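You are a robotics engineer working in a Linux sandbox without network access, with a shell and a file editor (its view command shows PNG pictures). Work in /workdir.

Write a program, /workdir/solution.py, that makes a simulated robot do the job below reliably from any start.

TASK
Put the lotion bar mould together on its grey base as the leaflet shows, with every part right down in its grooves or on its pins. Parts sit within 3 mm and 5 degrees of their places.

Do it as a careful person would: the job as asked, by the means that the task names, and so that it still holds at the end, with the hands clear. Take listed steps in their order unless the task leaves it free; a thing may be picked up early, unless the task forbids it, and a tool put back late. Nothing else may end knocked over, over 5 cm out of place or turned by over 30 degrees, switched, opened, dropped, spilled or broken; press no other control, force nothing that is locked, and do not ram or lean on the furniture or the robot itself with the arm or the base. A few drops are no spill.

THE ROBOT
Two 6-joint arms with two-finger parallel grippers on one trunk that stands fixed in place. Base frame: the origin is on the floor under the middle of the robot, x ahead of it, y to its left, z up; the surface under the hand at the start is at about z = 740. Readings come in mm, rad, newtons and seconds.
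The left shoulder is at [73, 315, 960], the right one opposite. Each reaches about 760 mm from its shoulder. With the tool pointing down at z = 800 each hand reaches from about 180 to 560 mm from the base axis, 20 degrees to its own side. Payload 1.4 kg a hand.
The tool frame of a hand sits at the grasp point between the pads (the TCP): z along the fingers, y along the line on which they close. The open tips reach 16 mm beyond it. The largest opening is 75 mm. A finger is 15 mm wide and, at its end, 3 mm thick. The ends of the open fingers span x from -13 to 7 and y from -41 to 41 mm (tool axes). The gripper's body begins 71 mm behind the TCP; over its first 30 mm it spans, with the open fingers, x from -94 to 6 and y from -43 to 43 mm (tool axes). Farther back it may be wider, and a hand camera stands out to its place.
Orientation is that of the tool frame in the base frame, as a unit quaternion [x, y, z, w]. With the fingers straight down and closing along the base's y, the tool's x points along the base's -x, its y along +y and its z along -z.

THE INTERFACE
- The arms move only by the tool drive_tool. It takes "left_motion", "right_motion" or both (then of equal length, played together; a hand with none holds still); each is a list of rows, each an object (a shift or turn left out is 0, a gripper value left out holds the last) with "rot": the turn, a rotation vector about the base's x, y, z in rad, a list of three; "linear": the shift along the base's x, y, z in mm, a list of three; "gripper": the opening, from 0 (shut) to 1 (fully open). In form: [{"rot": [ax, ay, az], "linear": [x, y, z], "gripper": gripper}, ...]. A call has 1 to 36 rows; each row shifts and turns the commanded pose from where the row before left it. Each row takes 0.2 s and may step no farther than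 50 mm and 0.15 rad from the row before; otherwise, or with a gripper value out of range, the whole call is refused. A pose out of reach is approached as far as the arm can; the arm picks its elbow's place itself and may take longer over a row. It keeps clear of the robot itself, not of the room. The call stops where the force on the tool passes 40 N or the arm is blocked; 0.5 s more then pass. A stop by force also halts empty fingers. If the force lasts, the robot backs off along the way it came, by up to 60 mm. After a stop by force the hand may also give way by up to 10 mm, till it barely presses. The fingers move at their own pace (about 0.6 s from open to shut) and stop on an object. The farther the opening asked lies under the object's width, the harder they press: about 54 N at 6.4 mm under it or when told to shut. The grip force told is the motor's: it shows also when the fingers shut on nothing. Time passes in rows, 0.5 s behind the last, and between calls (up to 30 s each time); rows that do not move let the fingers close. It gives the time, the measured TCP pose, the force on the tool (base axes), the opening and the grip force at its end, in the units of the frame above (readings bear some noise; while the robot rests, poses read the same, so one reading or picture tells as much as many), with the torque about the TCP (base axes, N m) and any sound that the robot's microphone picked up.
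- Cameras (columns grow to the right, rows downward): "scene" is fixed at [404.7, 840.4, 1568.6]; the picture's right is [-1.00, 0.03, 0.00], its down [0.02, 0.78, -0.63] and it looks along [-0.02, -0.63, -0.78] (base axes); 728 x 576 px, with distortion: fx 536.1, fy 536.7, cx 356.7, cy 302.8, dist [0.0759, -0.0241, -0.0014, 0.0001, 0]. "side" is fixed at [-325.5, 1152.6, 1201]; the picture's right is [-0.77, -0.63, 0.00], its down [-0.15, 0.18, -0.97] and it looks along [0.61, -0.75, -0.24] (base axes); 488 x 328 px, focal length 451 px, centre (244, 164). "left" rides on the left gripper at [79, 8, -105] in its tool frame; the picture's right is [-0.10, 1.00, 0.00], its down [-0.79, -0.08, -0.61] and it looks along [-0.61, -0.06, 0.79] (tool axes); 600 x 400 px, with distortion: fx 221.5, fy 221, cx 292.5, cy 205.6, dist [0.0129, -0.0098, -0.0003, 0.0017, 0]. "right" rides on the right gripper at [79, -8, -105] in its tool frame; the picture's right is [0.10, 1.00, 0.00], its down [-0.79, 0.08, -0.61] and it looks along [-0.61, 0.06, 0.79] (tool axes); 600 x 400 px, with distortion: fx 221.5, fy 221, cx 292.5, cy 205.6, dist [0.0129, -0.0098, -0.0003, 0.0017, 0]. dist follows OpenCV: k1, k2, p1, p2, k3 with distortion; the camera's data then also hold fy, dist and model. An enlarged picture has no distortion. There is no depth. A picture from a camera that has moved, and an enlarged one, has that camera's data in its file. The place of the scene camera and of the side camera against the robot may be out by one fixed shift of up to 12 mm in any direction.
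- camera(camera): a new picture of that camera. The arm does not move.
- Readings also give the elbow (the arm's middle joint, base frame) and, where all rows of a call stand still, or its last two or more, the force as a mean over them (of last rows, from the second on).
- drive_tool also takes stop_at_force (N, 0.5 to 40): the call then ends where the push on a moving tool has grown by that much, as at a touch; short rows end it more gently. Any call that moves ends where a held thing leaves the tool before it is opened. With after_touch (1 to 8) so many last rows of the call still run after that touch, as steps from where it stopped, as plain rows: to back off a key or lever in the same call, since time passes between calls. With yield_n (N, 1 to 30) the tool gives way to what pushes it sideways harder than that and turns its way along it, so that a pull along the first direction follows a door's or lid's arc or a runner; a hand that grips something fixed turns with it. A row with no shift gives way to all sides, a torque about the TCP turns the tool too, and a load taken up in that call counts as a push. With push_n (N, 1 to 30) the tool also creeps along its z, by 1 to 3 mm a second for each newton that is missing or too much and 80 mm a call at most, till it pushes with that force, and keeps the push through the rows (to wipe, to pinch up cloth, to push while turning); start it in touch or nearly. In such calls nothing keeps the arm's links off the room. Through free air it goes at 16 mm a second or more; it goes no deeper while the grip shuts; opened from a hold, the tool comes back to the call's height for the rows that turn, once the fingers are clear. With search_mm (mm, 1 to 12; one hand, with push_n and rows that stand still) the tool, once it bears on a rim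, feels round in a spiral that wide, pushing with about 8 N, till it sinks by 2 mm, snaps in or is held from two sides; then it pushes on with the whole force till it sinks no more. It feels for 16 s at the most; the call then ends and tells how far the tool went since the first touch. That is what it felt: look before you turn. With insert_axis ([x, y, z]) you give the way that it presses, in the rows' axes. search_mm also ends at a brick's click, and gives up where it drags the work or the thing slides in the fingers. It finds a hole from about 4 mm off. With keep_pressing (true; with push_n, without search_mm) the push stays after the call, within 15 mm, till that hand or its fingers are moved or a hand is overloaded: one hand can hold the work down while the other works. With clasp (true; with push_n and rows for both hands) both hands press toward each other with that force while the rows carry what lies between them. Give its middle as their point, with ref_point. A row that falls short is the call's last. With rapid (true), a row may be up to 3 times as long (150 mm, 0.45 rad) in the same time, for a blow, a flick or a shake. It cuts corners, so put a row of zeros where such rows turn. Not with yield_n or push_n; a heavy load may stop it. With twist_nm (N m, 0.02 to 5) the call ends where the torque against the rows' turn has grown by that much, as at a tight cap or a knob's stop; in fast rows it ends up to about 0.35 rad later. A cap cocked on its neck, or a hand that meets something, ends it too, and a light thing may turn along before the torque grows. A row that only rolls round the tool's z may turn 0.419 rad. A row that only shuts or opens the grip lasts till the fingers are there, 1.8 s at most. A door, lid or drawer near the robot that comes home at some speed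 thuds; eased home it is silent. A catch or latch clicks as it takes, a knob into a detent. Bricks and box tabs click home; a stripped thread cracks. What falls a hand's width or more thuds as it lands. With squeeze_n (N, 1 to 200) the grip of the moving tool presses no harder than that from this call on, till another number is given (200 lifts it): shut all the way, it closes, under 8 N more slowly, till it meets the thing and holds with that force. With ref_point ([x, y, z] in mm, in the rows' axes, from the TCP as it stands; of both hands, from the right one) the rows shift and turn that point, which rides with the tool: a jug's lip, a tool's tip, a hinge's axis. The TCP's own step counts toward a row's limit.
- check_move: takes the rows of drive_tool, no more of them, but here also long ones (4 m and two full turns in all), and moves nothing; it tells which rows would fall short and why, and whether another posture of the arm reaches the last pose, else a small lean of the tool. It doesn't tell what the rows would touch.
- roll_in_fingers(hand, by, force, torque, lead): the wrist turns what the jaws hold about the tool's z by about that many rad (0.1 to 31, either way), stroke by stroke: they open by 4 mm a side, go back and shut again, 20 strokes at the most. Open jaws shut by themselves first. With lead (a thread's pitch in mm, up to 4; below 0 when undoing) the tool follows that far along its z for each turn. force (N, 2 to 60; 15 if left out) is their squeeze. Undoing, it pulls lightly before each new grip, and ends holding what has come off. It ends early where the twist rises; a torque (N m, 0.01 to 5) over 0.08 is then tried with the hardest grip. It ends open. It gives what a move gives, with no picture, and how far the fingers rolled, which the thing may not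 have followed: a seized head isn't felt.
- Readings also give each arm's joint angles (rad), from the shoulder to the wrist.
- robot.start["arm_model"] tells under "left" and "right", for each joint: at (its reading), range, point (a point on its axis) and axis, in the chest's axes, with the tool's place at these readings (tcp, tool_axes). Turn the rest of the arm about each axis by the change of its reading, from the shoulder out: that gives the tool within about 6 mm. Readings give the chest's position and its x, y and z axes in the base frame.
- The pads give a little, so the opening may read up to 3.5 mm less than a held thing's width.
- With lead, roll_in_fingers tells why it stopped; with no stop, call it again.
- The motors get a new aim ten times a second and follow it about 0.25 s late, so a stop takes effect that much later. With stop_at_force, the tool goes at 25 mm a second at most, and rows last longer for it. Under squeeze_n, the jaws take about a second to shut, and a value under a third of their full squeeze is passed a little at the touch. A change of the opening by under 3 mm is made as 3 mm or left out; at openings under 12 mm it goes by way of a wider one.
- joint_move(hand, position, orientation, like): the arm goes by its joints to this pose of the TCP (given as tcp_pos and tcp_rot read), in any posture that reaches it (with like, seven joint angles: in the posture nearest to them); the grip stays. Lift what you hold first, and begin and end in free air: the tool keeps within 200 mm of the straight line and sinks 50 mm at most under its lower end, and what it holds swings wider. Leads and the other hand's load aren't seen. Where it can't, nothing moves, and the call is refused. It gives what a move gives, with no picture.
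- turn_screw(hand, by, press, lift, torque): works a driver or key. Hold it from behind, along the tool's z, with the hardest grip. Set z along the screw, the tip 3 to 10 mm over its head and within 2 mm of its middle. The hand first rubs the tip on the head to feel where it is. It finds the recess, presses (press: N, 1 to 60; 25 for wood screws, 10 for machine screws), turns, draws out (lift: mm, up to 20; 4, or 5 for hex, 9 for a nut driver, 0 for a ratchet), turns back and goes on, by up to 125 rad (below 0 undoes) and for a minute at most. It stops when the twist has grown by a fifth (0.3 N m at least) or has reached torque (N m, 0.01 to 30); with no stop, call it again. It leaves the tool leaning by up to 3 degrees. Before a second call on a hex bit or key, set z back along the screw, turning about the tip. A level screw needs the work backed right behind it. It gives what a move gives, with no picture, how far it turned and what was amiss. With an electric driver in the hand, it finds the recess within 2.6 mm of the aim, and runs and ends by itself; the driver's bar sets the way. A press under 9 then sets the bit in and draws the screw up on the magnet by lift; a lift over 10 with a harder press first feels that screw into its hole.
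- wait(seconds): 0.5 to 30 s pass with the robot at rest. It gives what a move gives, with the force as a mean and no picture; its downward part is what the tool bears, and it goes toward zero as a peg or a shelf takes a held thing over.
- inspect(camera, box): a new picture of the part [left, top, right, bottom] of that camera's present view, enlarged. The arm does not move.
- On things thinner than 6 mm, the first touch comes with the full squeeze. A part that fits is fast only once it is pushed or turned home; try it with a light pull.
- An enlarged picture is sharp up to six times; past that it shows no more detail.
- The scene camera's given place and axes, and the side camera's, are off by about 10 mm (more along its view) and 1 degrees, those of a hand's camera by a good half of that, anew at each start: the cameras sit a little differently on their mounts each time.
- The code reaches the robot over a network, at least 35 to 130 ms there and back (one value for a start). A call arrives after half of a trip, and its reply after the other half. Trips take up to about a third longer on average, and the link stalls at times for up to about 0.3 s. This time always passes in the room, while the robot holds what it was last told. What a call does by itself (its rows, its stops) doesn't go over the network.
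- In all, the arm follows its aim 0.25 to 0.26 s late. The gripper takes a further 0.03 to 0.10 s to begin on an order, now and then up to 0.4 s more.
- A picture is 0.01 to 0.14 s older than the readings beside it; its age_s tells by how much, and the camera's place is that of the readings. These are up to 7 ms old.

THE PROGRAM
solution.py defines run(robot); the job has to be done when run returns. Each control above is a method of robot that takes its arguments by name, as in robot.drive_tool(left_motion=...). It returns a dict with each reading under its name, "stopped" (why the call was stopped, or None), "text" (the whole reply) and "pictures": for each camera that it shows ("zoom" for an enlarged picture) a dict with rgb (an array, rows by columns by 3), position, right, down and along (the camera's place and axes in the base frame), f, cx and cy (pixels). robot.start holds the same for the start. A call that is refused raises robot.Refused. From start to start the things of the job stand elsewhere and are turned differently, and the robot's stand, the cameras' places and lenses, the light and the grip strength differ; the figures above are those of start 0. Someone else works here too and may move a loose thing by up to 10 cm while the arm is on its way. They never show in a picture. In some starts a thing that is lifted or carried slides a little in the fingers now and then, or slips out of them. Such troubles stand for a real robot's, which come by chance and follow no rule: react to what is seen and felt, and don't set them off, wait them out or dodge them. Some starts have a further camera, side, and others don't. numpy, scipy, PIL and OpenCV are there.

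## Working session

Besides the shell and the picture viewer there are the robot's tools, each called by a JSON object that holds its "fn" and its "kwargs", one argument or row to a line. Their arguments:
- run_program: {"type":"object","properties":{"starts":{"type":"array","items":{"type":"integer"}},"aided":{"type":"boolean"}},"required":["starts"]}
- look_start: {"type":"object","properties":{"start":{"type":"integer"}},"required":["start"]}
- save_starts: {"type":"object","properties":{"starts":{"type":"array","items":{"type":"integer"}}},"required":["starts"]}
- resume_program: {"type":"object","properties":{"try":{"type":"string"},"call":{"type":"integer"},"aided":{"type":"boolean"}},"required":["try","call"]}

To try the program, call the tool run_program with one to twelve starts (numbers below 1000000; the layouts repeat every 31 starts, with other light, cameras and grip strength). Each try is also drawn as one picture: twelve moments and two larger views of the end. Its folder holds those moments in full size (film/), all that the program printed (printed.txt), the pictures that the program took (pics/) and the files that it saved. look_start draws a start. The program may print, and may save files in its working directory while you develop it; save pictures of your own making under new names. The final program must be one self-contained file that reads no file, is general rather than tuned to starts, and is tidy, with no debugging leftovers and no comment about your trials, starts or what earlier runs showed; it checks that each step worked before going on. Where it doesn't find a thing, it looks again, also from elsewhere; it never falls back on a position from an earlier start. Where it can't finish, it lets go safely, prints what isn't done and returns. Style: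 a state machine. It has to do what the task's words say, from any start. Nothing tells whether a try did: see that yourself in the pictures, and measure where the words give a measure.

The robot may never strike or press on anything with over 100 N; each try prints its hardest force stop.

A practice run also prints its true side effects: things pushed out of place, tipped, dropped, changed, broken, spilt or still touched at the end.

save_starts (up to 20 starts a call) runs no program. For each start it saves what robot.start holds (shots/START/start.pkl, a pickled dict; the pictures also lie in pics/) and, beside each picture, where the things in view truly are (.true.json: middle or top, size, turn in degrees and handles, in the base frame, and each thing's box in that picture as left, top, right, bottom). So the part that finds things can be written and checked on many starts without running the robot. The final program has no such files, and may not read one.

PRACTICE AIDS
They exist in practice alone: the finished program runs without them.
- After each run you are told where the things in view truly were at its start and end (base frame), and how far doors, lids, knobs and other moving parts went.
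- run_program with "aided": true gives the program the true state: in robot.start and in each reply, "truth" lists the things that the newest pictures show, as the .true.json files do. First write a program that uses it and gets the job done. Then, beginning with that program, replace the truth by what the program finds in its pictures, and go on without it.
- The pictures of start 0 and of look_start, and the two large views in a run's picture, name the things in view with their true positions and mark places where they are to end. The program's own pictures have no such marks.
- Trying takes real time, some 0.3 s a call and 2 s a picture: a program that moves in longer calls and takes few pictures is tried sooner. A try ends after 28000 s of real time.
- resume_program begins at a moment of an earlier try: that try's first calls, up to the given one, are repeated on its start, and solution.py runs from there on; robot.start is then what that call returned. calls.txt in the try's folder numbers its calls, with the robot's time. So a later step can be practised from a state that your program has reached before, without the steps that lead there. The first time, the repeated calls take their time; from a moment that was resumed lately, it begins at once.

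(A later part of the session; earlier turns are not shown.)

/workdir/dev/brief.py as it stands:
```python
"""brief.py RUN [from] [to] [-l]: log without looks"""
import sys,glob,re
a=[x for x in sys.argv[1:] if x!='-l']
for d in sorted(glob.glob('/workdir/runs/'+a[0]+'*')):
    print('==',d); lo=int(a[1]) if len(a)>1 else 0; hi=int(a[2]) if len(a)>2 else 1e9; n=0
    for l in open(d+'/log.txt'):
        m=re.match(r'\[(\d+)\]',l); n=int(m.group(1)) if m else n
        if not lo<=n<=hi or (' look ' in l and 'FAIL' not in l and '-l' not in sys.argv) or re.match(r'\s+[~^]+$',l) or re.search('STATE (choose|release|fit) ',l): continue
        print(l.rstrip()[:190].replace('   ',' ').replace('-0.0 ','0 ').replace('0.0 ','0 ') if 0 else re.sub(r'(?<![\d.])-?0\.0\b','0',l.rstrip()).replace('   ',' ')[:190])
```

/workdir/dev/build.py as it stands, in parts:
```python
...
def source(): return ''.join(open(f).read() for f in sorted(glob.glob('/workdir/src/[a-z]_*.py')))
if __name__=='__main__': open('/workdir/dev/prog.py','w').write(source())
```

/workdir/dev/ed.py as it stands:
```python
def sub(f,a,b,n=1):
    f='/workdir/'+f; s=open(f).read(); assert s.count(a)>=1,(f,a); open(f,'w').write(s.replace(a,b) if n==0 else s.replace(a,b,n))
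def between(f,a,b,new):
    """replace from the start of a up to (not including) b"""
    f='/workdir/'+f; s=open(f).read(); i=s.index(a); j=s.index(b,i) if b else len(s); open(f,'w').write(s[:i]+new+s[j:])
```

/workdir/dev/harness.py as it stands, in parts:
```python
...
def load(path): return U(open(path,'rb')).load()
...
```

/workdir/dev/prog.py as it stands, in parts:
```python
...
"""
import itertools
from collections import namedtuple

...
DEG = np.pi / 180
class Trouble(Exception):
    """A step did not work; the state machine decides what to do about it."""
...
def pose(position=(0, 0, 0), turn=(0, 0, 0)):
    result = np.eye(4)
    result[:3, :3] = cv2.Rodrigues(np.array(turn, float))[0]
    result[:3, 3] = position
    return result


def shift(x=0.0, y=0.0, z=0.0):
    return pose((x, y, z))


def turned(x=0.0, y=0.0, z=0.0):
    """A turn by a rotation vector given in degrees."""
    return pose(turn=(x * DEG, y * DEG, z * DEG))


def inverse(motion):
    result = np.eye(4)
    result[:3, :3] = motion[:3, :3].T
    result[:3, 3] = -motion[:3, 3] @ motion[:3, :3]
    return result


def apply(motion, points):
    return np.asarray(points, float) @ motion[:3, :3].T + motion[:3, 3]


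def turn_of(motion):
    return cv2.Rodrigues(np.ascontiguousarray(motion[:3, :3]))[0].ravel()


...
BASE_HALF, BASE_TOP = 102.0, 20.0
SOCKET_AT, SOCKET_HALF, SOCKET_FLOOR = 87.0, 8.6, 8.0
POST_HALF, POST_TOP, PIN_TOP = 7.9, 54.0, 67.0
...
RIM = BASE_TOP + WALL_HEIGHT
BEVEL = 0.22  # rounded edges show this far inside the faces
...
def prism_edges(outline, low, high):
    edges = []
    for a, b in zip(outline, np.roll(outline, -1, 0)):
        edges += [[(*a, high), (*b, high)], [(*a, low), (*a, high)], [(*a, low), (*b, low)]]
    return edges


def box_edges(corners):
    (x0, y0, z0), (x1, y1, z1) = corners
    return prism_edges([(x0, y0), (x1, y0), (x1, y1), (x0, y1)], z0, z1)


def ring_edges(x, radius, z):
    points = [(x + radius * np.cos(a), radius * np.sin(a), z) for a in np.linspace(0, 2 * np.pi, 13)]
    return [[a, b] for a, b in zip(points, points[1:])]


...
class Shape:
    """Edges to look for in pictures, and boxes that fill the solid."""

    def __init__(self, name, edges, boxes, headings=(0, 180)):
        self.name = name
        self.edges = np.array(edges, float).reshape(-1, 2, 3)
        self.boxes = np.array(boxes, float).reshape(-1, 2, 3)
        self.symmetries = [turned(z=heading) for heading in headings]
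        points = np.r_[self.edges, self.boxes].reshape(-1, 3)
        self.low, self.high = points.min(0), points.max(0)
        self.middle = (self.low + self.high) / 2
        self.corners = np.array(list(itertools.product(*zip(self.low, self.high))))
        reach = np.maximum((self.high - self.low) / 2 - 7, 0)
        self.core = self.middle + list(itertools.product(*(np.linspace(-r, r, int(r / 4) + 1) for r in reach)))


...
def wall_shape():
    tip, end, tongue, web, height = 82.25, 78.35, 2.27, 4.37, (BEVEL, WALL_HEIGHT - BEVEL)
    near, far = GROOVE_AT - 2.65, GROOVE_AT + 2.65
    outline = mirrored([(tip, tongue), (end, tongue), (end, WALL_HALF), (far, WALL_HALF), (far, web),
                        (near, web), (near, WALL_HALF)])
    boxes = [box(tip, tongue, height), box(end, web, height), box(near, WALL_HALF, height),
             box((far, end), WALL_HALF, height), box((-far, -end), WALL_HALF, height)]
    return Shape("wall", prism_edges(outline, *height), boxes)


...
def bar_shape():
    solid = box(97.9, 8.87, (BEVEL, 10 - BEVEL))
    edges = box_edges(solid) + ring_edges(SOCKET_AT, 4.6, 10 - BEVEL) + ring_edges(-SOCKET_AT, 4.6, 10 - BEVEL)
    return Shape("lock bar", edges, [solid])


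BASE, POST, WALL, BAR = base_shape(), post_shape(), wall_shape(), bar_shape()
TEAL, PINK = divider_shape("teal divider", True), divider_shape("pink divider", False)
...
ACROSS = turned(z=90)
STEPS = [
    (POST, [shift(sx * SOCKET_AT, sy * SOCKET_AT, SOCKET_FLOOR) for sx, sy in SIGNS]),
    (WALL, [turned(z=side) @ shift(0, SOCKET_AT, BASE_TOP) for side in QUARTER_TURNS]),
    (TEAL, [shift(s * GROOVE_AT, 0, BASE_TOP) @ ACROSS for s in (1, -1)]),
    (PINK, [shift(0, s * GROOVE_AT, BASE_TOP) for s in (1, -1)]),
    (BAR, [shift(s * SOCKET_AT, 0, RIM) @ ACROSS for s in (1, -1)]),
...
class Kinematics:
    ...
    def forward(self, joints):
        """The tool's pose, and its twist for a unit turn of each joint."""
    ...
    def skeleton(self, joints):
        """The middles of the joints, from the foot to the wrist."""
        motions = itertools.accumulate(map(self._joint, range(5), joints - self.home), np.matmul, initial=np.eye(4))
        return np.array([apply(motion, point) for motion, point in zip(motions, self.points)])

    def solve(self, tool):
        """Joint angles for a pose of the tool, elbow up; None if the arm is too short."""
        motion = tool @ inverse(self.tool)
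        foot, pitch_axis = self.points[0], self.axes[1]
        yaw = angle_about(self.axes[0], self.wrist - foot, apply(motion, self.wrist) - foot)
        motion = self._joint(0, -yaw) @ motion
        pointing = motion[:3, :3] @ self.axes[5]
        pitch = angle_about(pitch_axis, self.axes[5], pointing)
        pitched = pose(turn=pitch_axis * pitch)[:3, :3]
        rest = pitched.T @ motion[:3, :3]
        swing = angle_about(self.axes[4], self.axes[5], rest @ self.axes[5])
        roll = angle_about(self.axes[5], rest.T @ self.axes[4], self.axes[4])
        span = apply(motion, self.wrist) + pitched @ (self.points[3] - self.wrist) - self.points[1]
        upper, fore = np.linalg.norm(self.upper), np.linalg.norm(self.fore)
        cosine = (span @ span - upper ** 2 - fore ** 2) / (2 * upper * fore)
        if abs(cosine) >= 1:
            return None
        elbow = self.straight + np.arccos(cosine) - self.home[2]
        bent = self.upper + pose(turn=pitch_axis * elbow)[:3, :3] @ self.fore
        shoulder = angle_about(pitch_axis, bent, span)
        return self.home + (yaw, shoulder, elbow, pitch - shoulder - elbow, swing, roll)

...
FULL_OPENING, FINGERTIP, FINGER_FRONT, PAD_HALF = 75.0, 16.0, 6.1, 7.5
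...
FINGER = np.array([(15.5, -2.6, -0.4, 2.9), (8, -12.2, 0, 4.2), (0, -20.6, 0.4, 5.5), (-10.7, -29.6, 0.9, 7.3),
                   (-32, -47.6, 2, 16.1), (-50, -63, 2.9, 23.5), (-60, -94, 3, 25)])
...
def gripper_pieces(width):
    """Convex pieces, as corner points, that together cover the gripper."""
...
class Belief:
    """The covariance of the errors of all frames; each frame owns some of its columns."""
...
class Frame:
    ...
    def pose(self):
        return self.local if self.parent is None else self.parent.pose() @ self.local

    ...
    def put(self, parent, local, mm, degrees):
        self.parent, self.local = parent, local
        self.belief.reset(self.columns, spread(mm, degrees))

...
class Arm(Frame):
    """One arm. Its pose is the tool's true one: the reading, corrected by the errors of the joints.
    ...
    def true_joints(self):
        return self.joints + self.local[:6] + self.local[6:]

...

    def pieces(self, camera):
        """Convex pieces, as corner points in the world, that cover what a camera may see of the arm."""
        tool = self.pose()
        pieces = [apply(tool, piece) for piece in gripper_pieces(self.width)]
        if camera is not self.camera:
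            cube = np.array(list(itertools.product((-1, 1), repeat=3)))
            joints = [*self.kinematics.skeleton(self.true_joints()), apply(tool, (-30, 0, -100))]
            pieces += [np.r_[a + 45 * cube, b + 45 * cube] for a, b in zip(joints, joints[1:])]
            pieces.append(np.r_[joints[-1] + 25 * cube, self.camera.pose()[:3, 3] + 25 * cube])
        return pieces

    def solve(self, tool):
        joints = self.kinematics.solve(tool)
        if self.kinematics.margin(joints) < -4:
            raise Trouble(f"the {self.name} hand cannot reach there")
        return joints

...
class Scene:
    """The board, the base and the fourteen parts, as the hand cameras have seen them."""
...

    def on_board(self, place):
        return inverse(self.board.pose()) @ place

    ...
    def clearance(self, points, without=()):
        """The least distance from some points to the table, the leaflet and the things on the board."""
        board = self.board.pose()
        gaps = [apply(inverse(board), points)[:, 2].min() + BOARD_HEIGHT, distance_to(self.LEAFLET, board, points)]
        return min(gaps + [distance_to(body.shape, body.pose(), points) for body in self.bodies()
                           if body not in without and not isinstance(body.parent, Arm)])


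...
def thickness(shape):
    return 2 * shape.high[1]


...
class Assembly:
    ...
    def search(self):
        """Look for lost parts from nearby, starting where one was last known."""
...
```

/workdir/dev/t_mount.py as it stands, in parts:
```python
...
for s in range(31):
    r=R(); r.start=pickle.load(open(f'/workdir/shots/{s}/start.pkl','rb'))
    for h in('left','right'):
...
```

View /workdir/pics/m0.png

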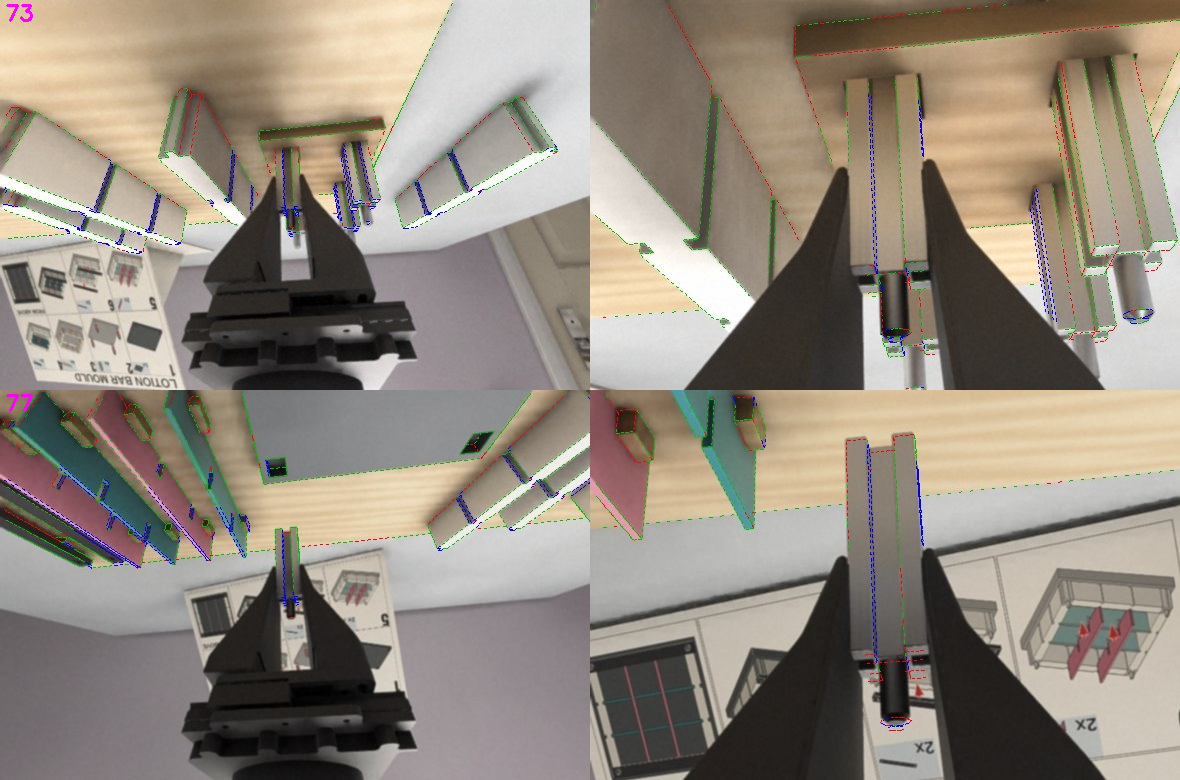

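```bash
cd /workdir; python3 dev/brief.py 021_start14 -l | grep -A32 "STATE push_back" | head -34| grep -v "STATE\|PRINT"| sed -E 's/ (ct|wl|tr|pr|lr)[0-9.]+\/[0-9]+//g' | cut -c1-200; python3 dev/brief.py 021_start2 -l | grep -A22 "STATE push_back" | tail -12| grep -v "STATE\|PRINT"|sed -E 's/ (ct|wl|tr|pr|lr)[0-9.]+\/[0-9]+//g' | cut -c1-200
```

```text
[751] look l  be0.62/82 bd0.82/64 tip [-117.8 84.1  119.2] w0 (-56.6 -1.8 0.1 | 0 0 -1.7) [5.0, -3.2
[752] look r  be0.50/83 bd0.81/91 tip [-116.6  -86.5  116.9] w0 (-56.6 -1.7 0.1 | 0 0 -1.8) [-2.2, -3.8, -1.2]
[754] look l  be0.75/97 bd0.29/56 tip [-117.8 86.5 20. ] w0 (-56.5 -1.7 0.1 | 0 0 -1.8) [-0.2, 1.1, 2.4]
[755] look r  be0.56/97 bd0.69/129 tip [-116.4  -84.9 20.2] w0 (-56.5 -1.6 0.1 | 0 0 -1.8) [-0.4, -0.2, 1.4]
[757] look l  be0.74/101 bd0.30/53 tip [-117.2 85.3  8.4] w0 (-56.5 -1.6 0.1 | 0 0 -1.8) [-1.3, -1.0, 1.2]
[758] look r  be0.54/102 bd0.72/127 tip [-115.8  -83.4  8.8] w0 (-56.5 -1.5 0.1 | 0 0 -1.8) [0.7, -1.3, 1.1]
[760] look l  be0.91/99 bd0.33/46 tip [-105.4 84.9  6.6] w0 (-56.5 -1.6 0.1 | 0 0 -1.8) [-0.2, -0.2, -4.2]
[761] look r  be0.54/99 bd0.64/137 tip [-106.9  -85.7  6. ] w0 (-56.5 -1.5 0.1 | 0 0 -1.8) [-1.7, -1.9, 0.6]
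[762] STOPPED stopped in row 6 (left hand): the force on the tool passed its limit at 40 N (the readings are from after the stop); the commanded pose is now the measured one
[766] look s  be0.25/53 bd0.85/574
[768] look s  be0.36/40 bd0.84/519
[770] look s  be0.19/168 bd0.70/737
[772] look s  be0.57/209 bd0.12/516
[774] look l  be0.45/88 bd0.52/64 tip [-126.  83.7  113.6] w0 (-56.7 -1.7 0 | 0 0 -2.1) [1.7, -0.3, 0.1]
[775] look r  be0.33/78 bd0.13/95 tip [-114.3  -89.3  114.2] w0 (-56.6 -1.7 0.1 | 0 0 -2.1) [1.2, 3.9, 0.7]
[777] look l  be0.57/98 bd0.03/63 tip [-128.9 86.1 18.5] w0 (-56.6 -1.7 0 | 0 0 -2.2) [-4.4, -0.4, 4.5]
[778] look r  be0.55/96 bd0.09/127 tip [-117.4  -85.5 20.9] w0 (-56.6 -1.7 0 | 0 0 -2.2) [0, -0.1, 1.2]
[780] look l  be0.69/102 bd0.02/51 tip [-115.6 87.1  6.7] w0 (-56.5 -1.7 0 | 0 0 -2.3) [-1.8, -1.0, 0.7]
[781] look r  be0.54/103 bd0.08/127 tip [-118.3  -84.6  7.3] w0 (-56.5 -1.7 0 | 0 0 -2.3) [-0.5, -2.3, 2.5]
[783] look l  be0.83/98 bd0.00/43 tip [-106.2 86.6  5.6] w0 (-56.5 -1.7 0 | 0 0 -2.4) [-1.7, -0.5, 1.9]
[784] look r  be0.59/98 bd0.08/138 tip [-106.3  -85.4  7.2] w0 (-56.5 -1.7 0 | 0 0 -2.4) [-1.0, -1.7, 0]
[786] locate left True be0.74/100 bd0.53/36
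[786] look l  be0.74/100 bd0.53/36 tip [-107.  89.   4.5] w0 (-30.5 -4.3 0.1 | 0 0 -1.4) [-4.2, 0.1, 4.1]
[787] look r  be0.54/107 bd0.81/115 tip [-104.3  -84.3  2.5] w0 (-33.0 -2.4 0 | 0 0 -2.2) [-3.3, -2.2, 1.7]
[789] locate left False be0.19/90 bd0.39/67
[789] look l FAIL be0.19/90 bd0.39/67 tip [-104.7 87.3  5.8] w0 (-3.8 -7.4 0.1 | 0 0 -2.2) [-5.3, 1.2, 8.4]
[862] look r  be0.34/99 bd0.08/128 tip [-116.5  -83.6  113.2] w0 (-10.8 -0.6 1.5 | 0.2 -0.7 0.8) [-5.9, -3.8, 
[864] look l  be0.65/116 bd0.00/32 tip [-115.  83.3 24.1] w0 (-10.8 -0.6 1.5 | 0.2 -0.7 0.8) [0.2, -0.6, 2.3]
[865] look r  be0.53/115 bd0.09/120 tip [-116. -84.4 22.6] w0 (-10.9 -0.8 1.6 | 0.2 -0.7 0.7) [0.8, 0.6, 1.3]
[867] look l  be0.64/124 bd0.00/30 tip [-116.  84.3  9.5] w0 (-10.9 -0.8 1.6 | 0.2 -0.7 0.8) [-0.6, -0.9, 1.3
[868] look r  be0.56/116 bd0.13/132 tip [-116.6  -85.5  7.5] w0 (-10.9 -0.8 1.6 | 0.2 -0.7 0.8) [0.1, 0.5, 0.9]
[870] look l  be0.84/113 bd0.00/31 tip [-106.  84.1  6.9] w0 (-11.0 -0.8 1.7 | 0.2 -0.7 0.7) [-7.2, 4.0, 2.7]
[871] look r  be0.55/115 bd0.10/135 tip [-105.5  -83.   7.4] w0 (-11.0 -0.8 1.7 | 0.2 -0.7 0.8) [-2.1, -0.5, 0.7]
[873] locate left False be0.45/134 bd0.36/22
[873] look l FAIL be0.45/134 bd0.36/22 tip [-106.3 84.7  2.5] w0 (-7.9 -0.1 1.7 | 0.2 -0.7 0.8) [-6.9, 3.1, 4.8]
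[873] seated c0.1 c0 c0.1 c0.1 w0.2 w0.1 w0.2 w-0.1 t0 p0.4 t0 p0.5 l0 l0.9
```

```bash
cd /workdir; echo '{"resume":"/workdir/runs/021_start6/ck/0060_pick.pkl","raw":1}' > dev/cfg.json; ls runs/021_start6/ck; cat dev/t_seq.py | head -40
```

```text
0000_calibrate.pkl
0002_find_kit.pkl
0004_survey.pkl
0012_meet.pkl
0015_choose.pkl
0015_draw.pkl
0060_choose.pkl
0060_pick.pkl
0074_fit.pkl
0077_recover.pkl
from dbg import *
from prog import *
import sys
class R:
    def inspect(s,**k): return {'pictures':{'zoom':s.pic}}
rng=np.random.default_rng(0); T={};F={}
for s,o in ((4,(502,80)),(10,(502,30)),(15,(452,130))):
    L=pickle.load(open(f'../runs/007_start{s}/log.pkl','rb')); r=R(); r.start=L[0][2]; b=Belief(); A={h:Arm(b,r,h) for h in('left','right')}; S=Scene(b)
    for h in A: r.pic=und(r.start['pictures'][h]); S.calibrate(A[h])
    S.board.put(None,shift(o[0]+4,o[1]-5,749),(10,10,4),(.1,.1,2.5)); E={'big':[],'small':[]}; tt=[]
    for n,k,rep in L[1:]:
        if n=='drive_tool': last=rep
        if n=='camera':
            a=A[k['camera']]; a.note(last); r.pic=und(rep['pictures'][a.name]); a.picture(); p0=S.on_board(a.pose()); t=time.time()
            try: S.look(a)
            except Trouble: print(s,'fail',grades(S)); continue
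            tt.append(time.time()-t); E[rep['tag'][0]].append(S.on_board(a.pose())[:3,3]-p0[:3,3])
            if rep['tag'][0]=='big':
                for x in S.latest.bodies:
                    if x.shown>=15: T.setdefault(x.shape.name,[]).append(x.match)
                c=[x for x in S.parts if x.shown>=15]
                if c:
                    x=c[rng.integers(len(c))]; sv=b.save(); an=rng.uniform(0,6.28); x.put(S.board,shift(20*np.cos(an),20*np.sin(an))@x.local@turned(z=rng.normal(0,20)),2.5,2.5); S.fit(a)
                    if x.shown>=15: F.setdefault(x.shape.name,[]).append(x.match)
                    b.restore(sv)
    print(s,S.board.local[:3,3],heading_of(S.board.local),'t',np.mean(tt),'big',np.std(E['big'][4:24]+E['big'][28:],0),'small',np.std(E['small'],0))
    for a in A.values(): print('   ',a.local[:6]/DEG,a.camera.local[:3,3]-a.mount[:3,3])
    print('   parts off',np.array([p.local[:3,3]-q[:3,3] for p,(_,q) in zip(S.parts,STOWED)]).T.round(1).tolist())
for k in T: print(k,len(T[k]),np.percentile(T[k],[0,5,25,50]),'false',len(F.get(k,[])),np.percentile(F.get(k,[0]),[50,90,100]))
```

{"fn": "resume_program", "kwargs": {
  "try": "021_start6",
  "call": 60,
  "aided": true
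}}

```text
start 6: the program ran to its end; ended at 612 s after 584 calls; force stops 0; side effects: none; picture: runs/022_start6/film.png
truly, at the start (base frame, mm): corner post middle [474.0, 422.0, 782.0], turned -90.0 degrees; corner post middle [474.0, 374.0, 782.0], turned -90.0 degrees; corner post middle [530.0, 422.0, 782.0], turned -90.0 degrees; corner post middle [530.0, 374.0, 782.0], turned -90.0 degrees; mould wall middle [502.0, 324.0, 770.0], turned 0.0 degrees; mould wall middle [540.0, 523.0, 761.0], turned 174.0 degrees; mould wall middle [502.0, 226.0, 770.0], turned 0.0 degrees; mould wall middle [534.0, 172.0, 770.0], turned 167.0 degrees; teal divider middle [502.0, -117.0, 770.0], turned 0.0 degrees; teal divider middle [502.0, -213.0, 770.0], turned 0.0 degrees; pink divider middle [502.0, -165.0, 770.0], turned 0.0 degrees; pink divider middle [502.0, -261.0, 770.0], turned 0.0 degrees; lock bar middle [502.0, -311.0, 762.0], turned 0.0 degrees; lock bar middle [502.0, -361.0, 762.0], turned 0.0 degrees
truly, at the end (base frame, mm): corner post middle [480.0, 116.0, 790.0], turned -90.0 degrees; corner post middle [481.0, -58.0, 790.0], turned -90.0 degrees; corner post middle [305.0, 115.0, 790.0], turned -89.0 degrees; corner post middle [307.0, -59.0, 790.0], turned -90.0 degrees; mould wall middle [393.0, 116.0, 790.0], turned 1.0 degrees; mould wall middle [306.0, 28.0, 790.0], turned 90.0 degrees; mould wall middle [394.0, -59.0, 790.0], turned 1.0 degrees; mould wall middle [481.0, 29.0, 790.0], turned 90.0 degrees; teal divider middle [421.0, 28.0, 790.0], turned 91.0 degrees; teal divider middle [367.0, 28.0, 790.0], turned 91.0 degrees; pink divider middle [393.0, 55.0, 790.0], turned 0.0 degrees; pink divider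 middle [395.0, 2.0, 790.0], turned 0.0 degrees; lock bar middle [481.0, 29.0, 816.0], turned 91.0 degrees; lock bar middle [480.0, -231.0, 761.0], turned 9.0 degrees; mould base middle [393.0, 28.0, 759.0], turned -89.0 degrees; mould kit board middle [487.0, 30.0, 750.0], turned -90.0 degrees
Trouble in state fit: the move was stopped: stopped in row 15 (right hand): the held thing left the tool; the commanded pose is now the measured one
calls 644 state None seated 13 real 792 {'drive_tool': 561, 'inspect': 188}
```

```bash
cd /workdir; cat > dev/slips.py <<'E'
import sys,glob,re,numpy as np
for pat in sys.argv[1:]:
  for d in sorted(glob.glob('/workdir/runs/'+pat+'*')):
    out=[]; g=None; hs=[]
    def flush():
        if g is not None and hs:
            h=np.array(hs)[:,[0,2,4]]; e=h[0]-g[[0,2,4]]; dr=h-h[0]; k=abs(dr).max(1).argmax()
            out.append('%s%d%s%s'%(name,len(hs),'(%.1f %.1f %.1f)'%tuple(e) if abs(e).max()>2.6 else '','[%.1f %.1f %.1f]'%tuple(dr[k]) if abs(dr).max()>1.5 else ''))
    for l in open(d+'/log.txt'):
        num=lambda s:np.array(s.replace('|','').split(),float)
        if 'STATE pick' in l:
            flush(); hs=[]; name=re.search(r'(left|right) (\w+ ?\w*) at',l).group(2); name={'c':'P','w':'W','t':'T','p':'K','l':'B'}[name[0]]+('' if 'final True' in l else 's'); g=num(re.search(r'grasp \((.*?)\)',l).group(1))
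        m=re.search(r'hand \((.*?)\)',l)
        if m and 'move to' in l: hs.append(num(m.group(1)))
    flush(); print(d[-11:],' '.join(out))
E
python3 dev/slips.py 021 022 020; python3 dev/brief.py 022 70 84 -l | cut -c1-180
```

```text
021_start14 P7 P4 P7 P4 W6 W8 W7 W7[-1.6 1.1 0.4] T7 T6 K6[1.2 -2.1 0.6] K11 B7 Bs3 B6
021_start17 P9 P6 P4 P4 W7 W9 W6 W5 T8 T16[1.5 -2.1 -1.5] K8 K6 B6 B6
/021_start2 Ps2 P5 P4 P4 P6 W6 W8 W6 W6 T6 T6 K8 K5 B6 B6
021_start23 Ps2 P4 P4 P4 P4 W8 W9 W5 W5 T7 T5 K8 K6 B7 B8
/021_start3 P4 P4 P4 P4 W5 W7 W5 W7
/021_start5 Ps3 P4 P4 P7(4.8 -0.9 0.4)[-1.8 0.5 0.7] P5 W9(1.3 10.2 -4.4) Ws2 W5 W5 W6 T8 T6 K6 K5 B6
/021_start6 
/021_start9 Ps2 P4 P4 P4 P4 W8 W5 W5 W6(-0.6 3.8 -3.0) T6 T5 K6 K7 B9 B7
/022_start6 P4 P5 P6 P4 W6 W12 W7 W6 T7[-0.1 1.3 -2.9] T5 K5 K6(0.5 3.0 0.3) B6
/020_start2 Ps2 P5 P4 P5 P4
/020_start3 
/020_start5 Ps2 P4 P6 P4 P6 W7 Ws2 W6(-1.0 3.8 -2.7) W6
/020_start6 P4 P4 P4 P4 W8 W6
== /workdir/runs/022_start6
[70] look l  bd0.58/318 ct0.84/208 ct0.88/122 ct0.82/392 ct0.94/59 wl0.76/51 wl0.78/136 wl0.85/150 wl0.75/302 tip [ 81.3 344.3  32.9] w29.9
[73] look l  bd0.60/306 ct0.80/176 ct0.84/57 ct0.79/393 ct0.72/110 wl0.73/52 wl0.81/134 wl0.86/148 wl0.76/348 tip [ 81.2 345.2  31.8] w15.3
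[77] look l  be0.93/168 bd0.72/334 ct0.41/269 wl0.74/115 wl0.94/40 wl0.89/15 tr0.90/182 pr0.84/129 tr0.89/82 pr0.83/32 lr0.98/52 lr0.77/75 tip [ 85.6 -83.1 124.4] w15.3
[80] look l  be0.93/253 bd0.77/283 ct0.85/259 wl0.78/97 wl0.67/23 tr0.91/290 pr0.93/136 tr0.99/36 pr0.95/18 lr0.97/52 tip [ 84.3 -88.7  70.2] w15.3
[80] move to (1.0 1.0 27.1 | 4.0 -4.0 0) got (2.6 0.4 29.6 | 3.9 -4.1 -0.1) hand (-9.3 0 47.7 | 0.3 -29.4 0.6) m0.85/267 Fz 0.6
[83] look l  be0.93/263 bd0.76/273 ct0.86/252 wl0.82/82 wl0.90/22 tr0.90/294 pr0.89/137 tr0.97/36 pr0.73/13 lr0.99/44 tip [ 82.7 -89.5  57.9] w15.3
[83] move to (1.0 1.0 17.1 | 4.0 -4.0 0) got (1.2 -0.4 17.4 | 3.8 -4.4 -0.2) hand (-9.2 0 47.7 | 0.3 -29.4 0.7) m0.86/257 Fz 0.6
```

```bash
cd /workdir; cp -r src /tmp/src_bak1; cat > src/g_plan.py <<'E'


# ------------------------------------------------------------------ grasps

# For fitting each shape: the height of the fingertips on it, and where along it they may take hold.
GRIP_HEIGHT = {POST: 33.0, WALL: 22.0, TEAL: 25.0, PINK: 27.0, BAR: -4.0}
GRIP_SPOTS = {POST: (-2.0,), WALL: (-14, -40, -58, 2), TEAL: (-14, -40, -58, 2), PINK: (-3, 3),
              BAR: (-14, -32, 2)}
LEANS = (12, 18, 24, 29, 5, -3, -12)

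# local: the tool in the part's frame; width: of the part between the fingers; depth: how far they reach down it
Grasp = namedtuple("Grasp", "cost local width depth kind")


def tool_at_tip(tip, lean):
    """The tool with its fingertips at a frame, leaning by so many degrees to point along its x."""
    return tip @ turned(y=180 - lean) @ shift(-1.8, 0, -FINGERTIP)


def tip_of(tool):
    return apply(tool, (1.8, 0, FINGERTIP))


def retreat(tool):
    """The steepest way up that keeps a part between the fingers."""
    way = np.array([0, 0, 1.0]) - tool[2, 1] * tool[:3, 1]
    return way / np.linalg.norm(way)


def stands(shape, place):
    return max((place @ relabel)[2, 2] for relabel in shape.symmetries) > np.cos(9 * DEG)


@functools.cache
def fitting_grasps(shape):
    """Grasps from above, across the thickness, with the camera over one end."""
    grasps = []
    for (index, relabel), spot, lean in itertools.product(enumerate(shape.symmetries), GRIP_SPOTS[shape], LEANS):
        grasps.append(Grasp(0.1 * abs(spot - GRIP_SPOTS[shape][0]) + 0.012 * (lean - LEANS[0]) ** 2,
                            relabel @ tool_at_tip(shift(spot, 0, GRIP_HEIGHT[shape]), lean),
                            2 * shape.high[1], shape.high[2] - GRIP_HEIGHT[shape], (index, lean > 15)))
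    return sorted(grasps, key=lambda grasp: grasp.cost)


def rescue_grasps(shape, place):
    """Grasps across any two long faces of a fallen part."""
    size, up, grasps = shape.high - shape.low, place[2, :3], []
    along = size.argmax()
    middle, spots = ((0, 0, POST_TOP / 2), (0, -10, 10, -18, 18)) if shape is POST else (shape.middle, range(-72, 73, 12))
    for across, top in itertools.permutations({0, 1, 2} - {along}):
        if abs(up[across]) > 0.82:
            continue
        full = min(size[top] - 0.6, 22)
        depths = (full + 4, full) if full < 10 else (full, 0.7 * full, 6.0)
        for sense, spot, depth, lean in itertools.product((1, -1), spots, depths, (0, 10, 20, 29, 38, -10, -20, -28)):
            x, z = sense * np.eye(3)[along], np.copysign(1, up[top]) * np.eye(3)[top]
            frame = pose(middle, turn_of(np.c_[x, np.cross(z, x), z]))
            tip = shift(spot, 0, size[top] / 2 - depth + PAD_HALF * abs(np.sin(lean * DEG)))
            cost = 0.03 * abs(spot) + 0.004 * (lean - 5) ** 2 + 30 / depth + 8 * up[across] ** 2
            kind = (across, sense, np.sign(lean - 5) if shape is POST else int(spot / 40))
            grasps.append(Grasp(cost, frame @ tool_at_tip(tip, lean), size[across], depth, kind))
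    return sorted(grasps, key=lambda grasp: grasp.cost)


@functools.cache
def gripper_points(side, width):
    """Points all over the fingers, the gripper's underside and the camera."""
    points = [(79, 8 * side, -105) + 15 * np.array(list(itertools.product((-1, 0, 1), repeat=3))),
              np.array(list(itertools.product(range(-94, 9, 10), range(-50, 51, 10), (-54,))))]
    for z in np.arange(FINGERTIP, -55, -4):
        back, inner, outer = (np.interp(-z, -FINGER[:, 0], column) for column in FINGER.T[1:])
        xs = np.linspace(min(back, -PAD_HALF), PAD_HALF, int((PAD_HALF - back) / 4) + 3)
        points.append([(x, sign * (width / 2 + y), z) for x in xs for y in (inner, outer) for sign in (-1, 1)])
    return np.concatenate(points)


def strain(arm, tools, slack=0.0):
    """A cost that grows as the poses come near the limits of the arm."""
    margin = np.inf
    for tool in tools:
        margin = min(margin, arm.kinematics.margin(arm.kinematics.solve(tool)))
        if margin < 1 - 3 * slack:
            return np.inf
    return max(0.0, 20 - margin) ** 2 / 12


# ------------------------------------------------------------------ planning

# A pick starts a part on its way to a seat. A move is what the hand does next with the part that
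# it holds: "fit" it, "set_down" at a rest, or "hand_over" from a pose of the tool to another grasp.
Pick = namedtuple("Pick", "cost part arm grasp opening seat", defaults=[None] * 5)
Move = namedtuple("Move", "cost state goal relabel grasp", defaults=[None] * 4)


def cheapest(*options):
    return min(options, key=lambda option: option.cost)


class Planner:
    """Finds hands and grasps that bring a part to one seat, in reach and clear of all else."""

    CARRY_HEIGHT = 92.0
    REST_COST, HAND_OVER_COST = 22.0, 35.0

    def __init__(self, scene, seat):
        self.scene, self.seat = scene, seat
        self.known = {}

    def _once(self, method, *arguments):
        key = (method.__name__, *((a.round(3) + 0.0).tobytes() if isinstance(a, np.ndarray) else a for a in arguments))
        if key not in self.known:
            self.known[key] = method(*arguments)
        return self.known[key]

    def holding(self, arm, part, tool, opening, least=1.5, slack=0.0):
        """The cost of bringing a tool to a pose at a part, at least so many mm clear of the rest."""
        rise = max(0.0, self.CARRY_HEIGHT + 15 - tip_of(self.scene.on_board(tool))[2])
        cost = strain(arm, (tool, shift(z=rise) @ tool), slack) if tool[2, 2] < -0.3 else np.inf
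        if cost == np.inf:
            return cost
        points, way = apply(tool, gripper_points(arm.side, opening)), retreat(tool)
        gap = self.scene.clearance(points, [part])
        if gap < least - slack:
            return np.inf
        gap = min(gap + 4, self.scene.clearance(np.r_[points + 5 * way, points + 16 * way], [part]))
        return np.inf if gap < least - slack else cost + max(0.0, 6 - gap) ** 2

    def seating(self, arm, part, local, slack=0.0):
        """The move that fits a part, if it is held from above and across its thickness."""
        shape, base = part.shape, self.scene.base.pose()
        for relabel in shape.symmetries:
            hold = inverse(relabel) @ local
            if max(hold[0, 0], hold[2, 2]) < -0.78 and tip_of(hold)[0] < 25:
                if shape is BAR:
                    hold = shift(z=max(0.0, 4 - tip_of(hold)[2])) @ hold
                goals = [self.seat @ turn for turn in shape.symmetries if turn[2, 2] > 0]
                return cheapest(*(Move(self.holding(arm, part, base @ goal @ hold, 2 * shape.high[1] + 8, 1.5, slack),
                                       "fit", goal, relabel) for goal in goals))
        return Move(np.inf)

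    def meetings(self, giver):
        """Poses in which a hand can offer a part to the other, with their costs."""
        found = []
        for x, y, tilt, bearing, roll in itertools.product((340, 420), (-70, 70), (45, 30, 60), range(-30, 151, 30),
                                                           range(0, 360, 30)):
            tip = shift(x, y, self.scene.board.pose()[2, 3] + 150) @ turned(z=-giver.side * bearing)
            tool = tool_at_tip(tip @ turned(y=-tilt) @ turned(z=roll), 0)
            found.append((strain(giver, [tool]), tool))
        return sorted((entry for entry in found if entry[0] < 8), key=lambda entry: entry[0])

    def hand_over(self, giver, part, local, width):
        """The best way to pass a part to a grasp of the other hand that can fit it."""
        taker, best = self.scene.other(giver), Move(np.inf)
        fingers = cKDTree(apply(local, gripper_points(giver.side, width + 14)))
        for grasp in fitting_grasps(part.shape):
            cost = self.HAND_OVER_COST + grasp.cost + self._once(self.seating, taker, part, grasp.local).cost
            way = [shift(*retreat(grasp.local) * 0 - back * grasp.local[:3, 2]) @ grasp.local for back in (0, 25, 70)]
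            points = np.concatenate([apply(tool, gripper_points(taker.side, grasp.width + 18)) for tool in way])
            if cost > best.cost - 3 or fingers.query(points, distance_upper_bound=12)[0].min() < 12:
                continue
            for offer, tool in self._once(self.meetings, giver):
                place = tool @ inverse(local)
                tools = [place @ way[0], place @ way[2]]
                if cost + offer < best.cost - 1 and tools[0][2, 2] < -0.45 and self.is_high(part.shape, place):
                    total = cost + offer + strain(taker, tools)
                    if total < best.cost and min(giver.gap_to(taker, tool, pose_) for pose_ in tools) > 15:
                        best = Move(total, "hand_over", tool, None, grasp)
        return best

    def is_high(self, shape, place):
        return apply(self.scene.on_board(place), shape.corners)[:, 2].min() > self.CARRY_HEIGHT

    def finishing(self, arm, part, local, width, fallen):
        move = self._once(self.seating, arm, part, local)
        return self._once(self.hand_over, arm, part, local, width) if fallen and move.cost == np.inf else move

    def rests(self, part, fallen):
        """Free places where a part can wait for another grasp: upright, and for a fallen one flat too."""
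        scene, shape = self.scene, part.shape
        base, board = scene.base.pose(), scene.board.pose()
        spots = [base @ shift(x, y, BASE_TOP) for x in (-40, 10) for y in (-45, 0, 45)]
        if fallen:
            spots += [board @ shift(x, y) for x in (-100, -20) for y in (-250, -170, 170, 250)]
        attitudes = [np.eye(4)] * (shape not in (TEAL, PINK)) + [turned(90), turned(-90)] * (fallen and shape is not BAR)
        places = [base @ shift(x, 0, RIM) @ ACROSS for x in (-48, 0, 48)] if shape is BAR else []
        for spot, heading, attitude in itertools.product(spots, range(0, 180, 45), attitudes):
            corners = apply(attitude, shape.corners)
            places.append(spot @ turned(z=heading) @ shift(*-corners.mean(0)[:2], -corners[:, 2].min()) @ attitude)
        outline = np.concatenate([np.linspace(*edge, 20) for edge in np.array(box_edges((shape.low, shape.high)))])
        return [place for place in places if scene.clearance(apply(place, outline) + (0, 0, 9), [part]) > 8]

    def takes(self, part, place):
        """Yields the picks of a part at a place, the likeliest first; their costs come on demand."""
        upright = stands(part.shape, place)
        for grasp in fitting_grasps(part.shape) if upright else rescue_grasps(part.shape, place):
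            tool = place @ grasp.local
            for arm in self.scene.arms if tool[2, 2] < -0.5 else []:
                yield arm, grasp, functools.partial(self.take, part, arm, grasp, tool, 1.5 if upright else 0.3)

    def take(self, part, arm, grasp, tool, least):
        best = Pick(np.inf)
        for play in (14, 8):
            cost = grasp.cost + 0.5 * (14 - play)
            if cost < best.cost:
                cost += self.holding(arm, part, tool, grasp.width + play, least)
                best = cheapest(best, Pick(cost, part, arm, grasp, grasp.width + play, self.seat))
        return best

    def variety(self, part, place):
        """The best pick of each kind."""
        picks = {}
        for arm, grasp, take in self.takes(part, place):
            known = picks.get((arm, grasp.kind), Pick(np.inf))
            if grasp.cost < known.cost - 2:
                picks[arm, grasp.kind] = cheapest(known, take())
        return sorted((pick for pick in picks.values() if pick.cost < np.inf), key=lambda pick: pick.cost)

    def direct(self, part, place):
        """The best pick at a place that needs no rest on its way."""
        best = Pick(np.inf)
        if not stands(part.shape, place):
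            for pick in self._once(self.variety, part, place):
                if pick.cost < best.cost - self.HAND_OVER_COST:
                    move = self.finishing(pick.arm, part, pick.grasp.local, pick.grasp.width, True)
                    best = cheapest(best, pick._replace(cost=pick.cost + move.cost))
            return best
        for arm, grasp, take in self.takes(part, place):
            onward = self._once(self.seating, arm, part, grasp.local).cost if grasp.cost < best.cost else np.inf
            if grasp.cost + onward < best.cost:
                pick = take()
                best = cheapest(best, pick._replace(cost=pick.cost + onward))
        return best

    def resting(self, arm, part, local, width, fallen, bound):
        """The best move to a rest from which the part can be fitted, if it costs less than a bound."""
        shape, options = part.shape, []
        for place, relabel in itertools.product(self._once(self.rests, part, fallen), shape.symmetries):
            flat = not stands(shape, place)
            cost = self.REST_COST + self.holding(arm, part, place @ relabel @ local, width + 8, 0.2 if flat else 1.5)
            options.append((cost + self.HAND_OVER_COST * flat, cost, place, relabel))
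        best = Move(np.inf)
        for least, cost, place, relabel in sorted(options, key=lambda option: option[0]):
            if least >= min(bound, best.cost - 8):
                break
            best = cheapest(best, Move(cost + self._once(self.direct, part, place).cost, "set_down",
                                       inverse(self.scene.base.pose()) @ place @ relabel))
        return best

    def pick(self, parts):
        """The best start for bringing one of the parts to the seat."""
        best = cheapest(*(self.direct(part, part.pose()) for part in parts))
        if best.cost > self.REST_COST:
            picks = [pick for part in parts for pick in self._once(self.variety, part, part.pose())]
            for pick in sorted(picks, key=lambda pick: pick.cost):
                if pick.cost + self.REST_COST < best.cost - 8:
                    fallen = not stands(pick.part.shape, pick.part.pose())
                    move = self.resting(pick.arm, pick.part, pick.grasp.local, pick.grasp.width, fallen, best.cost - pick.cost)
                    best = cheapest(best, pick._replace(cost=pick.cost + move.cost))
        return best
E
python3 - <<'E'
import sys; sys.path.insert(0,'/workdir/dev')
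from ed import *
g='src/a_geometry.py'
sub(g,'import itertools\n','import functools\nimport itertools\n')
sub(g,'def __init__(self, name, edges, boxes, headings=(0, 180)):','def __init__(self, name, edges, boxes, headings=(0, 180), two_sided=False):')
sub(g,'''        self.symmetries = [turned(z=heading) for heading in headings]
''','')
sub(g,'''        self.corners = np''','''        self.upside_down = shift(z=2 * self.middle[2]) @ turned(180)
        self.symmetries = [turned(z=heading) for heading in headings]
        self.symmetries += [turn @ self.upside_down for turn in self.symmetries] * two_sided
        self.corners = np''')
sub(g,'return Shape("wall", prism_edges(outline, *height), boxes)','return Shape("wall", prism_edges(outline, *height), boxes, two_sided=True)')
sub(g,'''    edges = box_edges(solid) + ring_edges(SOCKET_AT, 4.6, 10 - BEVEL) + ring_edges(-SOCKET_AT, 4.6, 10 - BEVEL)
    return Shape("lock bar", edges, [solid])''','''    holes = [edge for x in (-SOCKET_AT, SOCKET_AT) for z in solid[:, 2] for edge in ring_edges(x, 4.6, z)]
    return Shape("lock bar", box_edges(solid) + holes, [solid], two_sided=True)''')
e='src/e_arm.py'
between(e,'    def pieces(self, camera)','    def solve(self, tool):','''    def links(self, joints):
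        """The arm behind the gripper's underside, as rods: both ends and a radius."""
        tool = self.kinematics.forward(joints)[0]
        points = [*self.kinematics.skeleton(joints), apply(tool, (-45, 0, -100))]
        return [(a, b, 45) for a, b in zip(points, points[1:])] + [(points[-1], apply(tool, self.camera.mount[:3, 3]), 25)]

    def pieces(self, camera):
        """Convex pieces, as corner points in the world, that cover what a camera may see of the arm."""
        tool, cube = self.pose(), np.array(list(itertools.product((-1, 1), repeat=3)))
        rods = [] if camera is self.camera else self.links(self.true_joints())
        return ([apply(tool, piece) for piece in gripper_pieces(self.width)]
                + [np.r_[a + radius * cube, b + radius * cube] for a, b, radius in rods])

    def gap_to(self, other, tool, other_tool):
        """The room between the links of both arms with their tools at these poses."""
        (points, radii), (other_points, other_radii) = (
            (np.concatenate([np.linspace(a, b, 8) for a, b, _ in rods]), np.repeat([rod[2] for rod in rods], 8))
            for rods in (self.links(self.solve(tool)), other.links(other.solve(other_tool))))
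        return (np.linalg.norm(points[:, None] - other_points, axis=2) - radii[:, None] - other_radii).min()

''')
sub('src/f_scene.py','''    def on_board(self''','''    def other(self, arm):
        return self.arms[arm is self.arms[0]]

    def on_board(self''')
sub('src/g_plan.py','shift(*retreat(grasp.local) * 0 - back * grasp.local[:3, 2]) @ grasp.local','grasp.local @ shift(z=-back)')
E
python3 dev/build.py; python3 --version
cat > dev/t_plan.py <<'E'
from dbg import *
from prog import *
import json,sys
class R: pass
def world(s):
    r=R(); r.start=pickle.load(open(f'/workdir/shots/{s}/start.pkl','rb')); b=Belief(); A=[Arm(b,r,h) for h in('left','right')]; S=Scene(b,A); seen={}
    for c in ['scene','left','right','side']:
        for th in json.load(open(f'/workdir/shots/{s}/pics/000_{c}.true.json'))['things']: seen[(th['name'],tuple(th.get('centre',th.get('top',[]))))]=th
    td=[k[1] for k in seen if k[0]=='teal divider']; bx,by=td[0][0],max(t[1] for t in td)+147
    S.board.local=shift(bx,by,749)
    for p,th in zip([p for p in S.parts if p.shape is WALL],[t for k,t in seen.items() if k[0]=='mould wall']): p.local=shift(th['centre'][0]-bx,th['centre'][1]-by,th['centre'][2]-770)@turned(z=th['yaw'])
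    S.base.local=shift(max(-125,390-bx)); return S,bx,by
def desc(k):
    g=k.grasp.local; return '%s%d/%d%s=%d'%(k.arm.name[0].upper(),round(tip_of(g)[0]),round(np.arcsin(-(g[:3,2]@np.cross(g[:3,1],(0,0,1))))/DEG),'n' if k.opening-k.grasp.width<10 else '',k.cost)
if __name__=='__main__':
  for s in ([int(a) for a in sys.argv[1:]] or range(31)):
    S,bx,by=world(s); out=[]; t=time.time()
    try:
      for shape,seats in STEPS:
        parts=[p for p in S.parts if p.shape is shape]; seats=list(seats); out.append('|'); keep=None
        while seats:
            ks=[k for k in (Planner(S,x).pick(parts) for x in ([keep] if keep is not None else seats)) if k.cost<np.inf]
            if not ks: raise Trouble('no plan')
            k=max(ks,key=lambda k:k.cost); P=Planner(S,k.seat); m=P.seating(k.arm,k.part,k.grasp.local)
            if m.cost>22: m=cheapest(m,P.resting(k.arm,k.part,k.grasp.local,k.grasp.width,False,m.cost))
            k.part.put(S.base,m.goal,1,1); out.append(('' if m.state=='fit' else '*')+desc(k)); keep=k.seat
            if m.state=='fit': seats=[x for x in seats if x is not k.seat]; parts.remove(k.part); keep=None
            if len(out)>35: raise Trouble('loop')
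    except Trouble as e: out.append(str(e))
    print(s,int(bx),int(by),' '.join(out),'t%.0f'%(time.time()-t),flush=True)
E
cd dev; python3 t_plan.py 2 24 5
```

```text
Python 3.13.15
2 552 -20 | *L-2/-12=22 R-2/-18=0 L-2/-24=1 L-2/-24=1 L-2/-24=2 | L-58/-29=14 L40/-29=7 L-14/-18=0 L-14/-18=0 | R-14/-18=0 R-14/-18=0 | R-3/-18=0 R-3/-18=0 | R-32/-29=9 R-14/-18=0 t8
24 452 130 | L-2/-18=0 L-2/-12=0 L-2/-12=0 L-2/-18=0 | L-14/-12=0 L-14/-12=0 L-14/-12=0 no plan t3
5 552 -70 | *L-2/-12=22 R-2/-18=0 L-2/-29=3 L-2/-29=3 L-2/-24=1 | R14/-29=5 *L-14/-18=23 R-14/-12=0 L-14/-24=1 L14/-29=3 | R-14/-18=0 R-14/-18=0 | R-3/-18=0 R-3/-18=0 | R-14/-29=5 R-14/-24=1 t9
```

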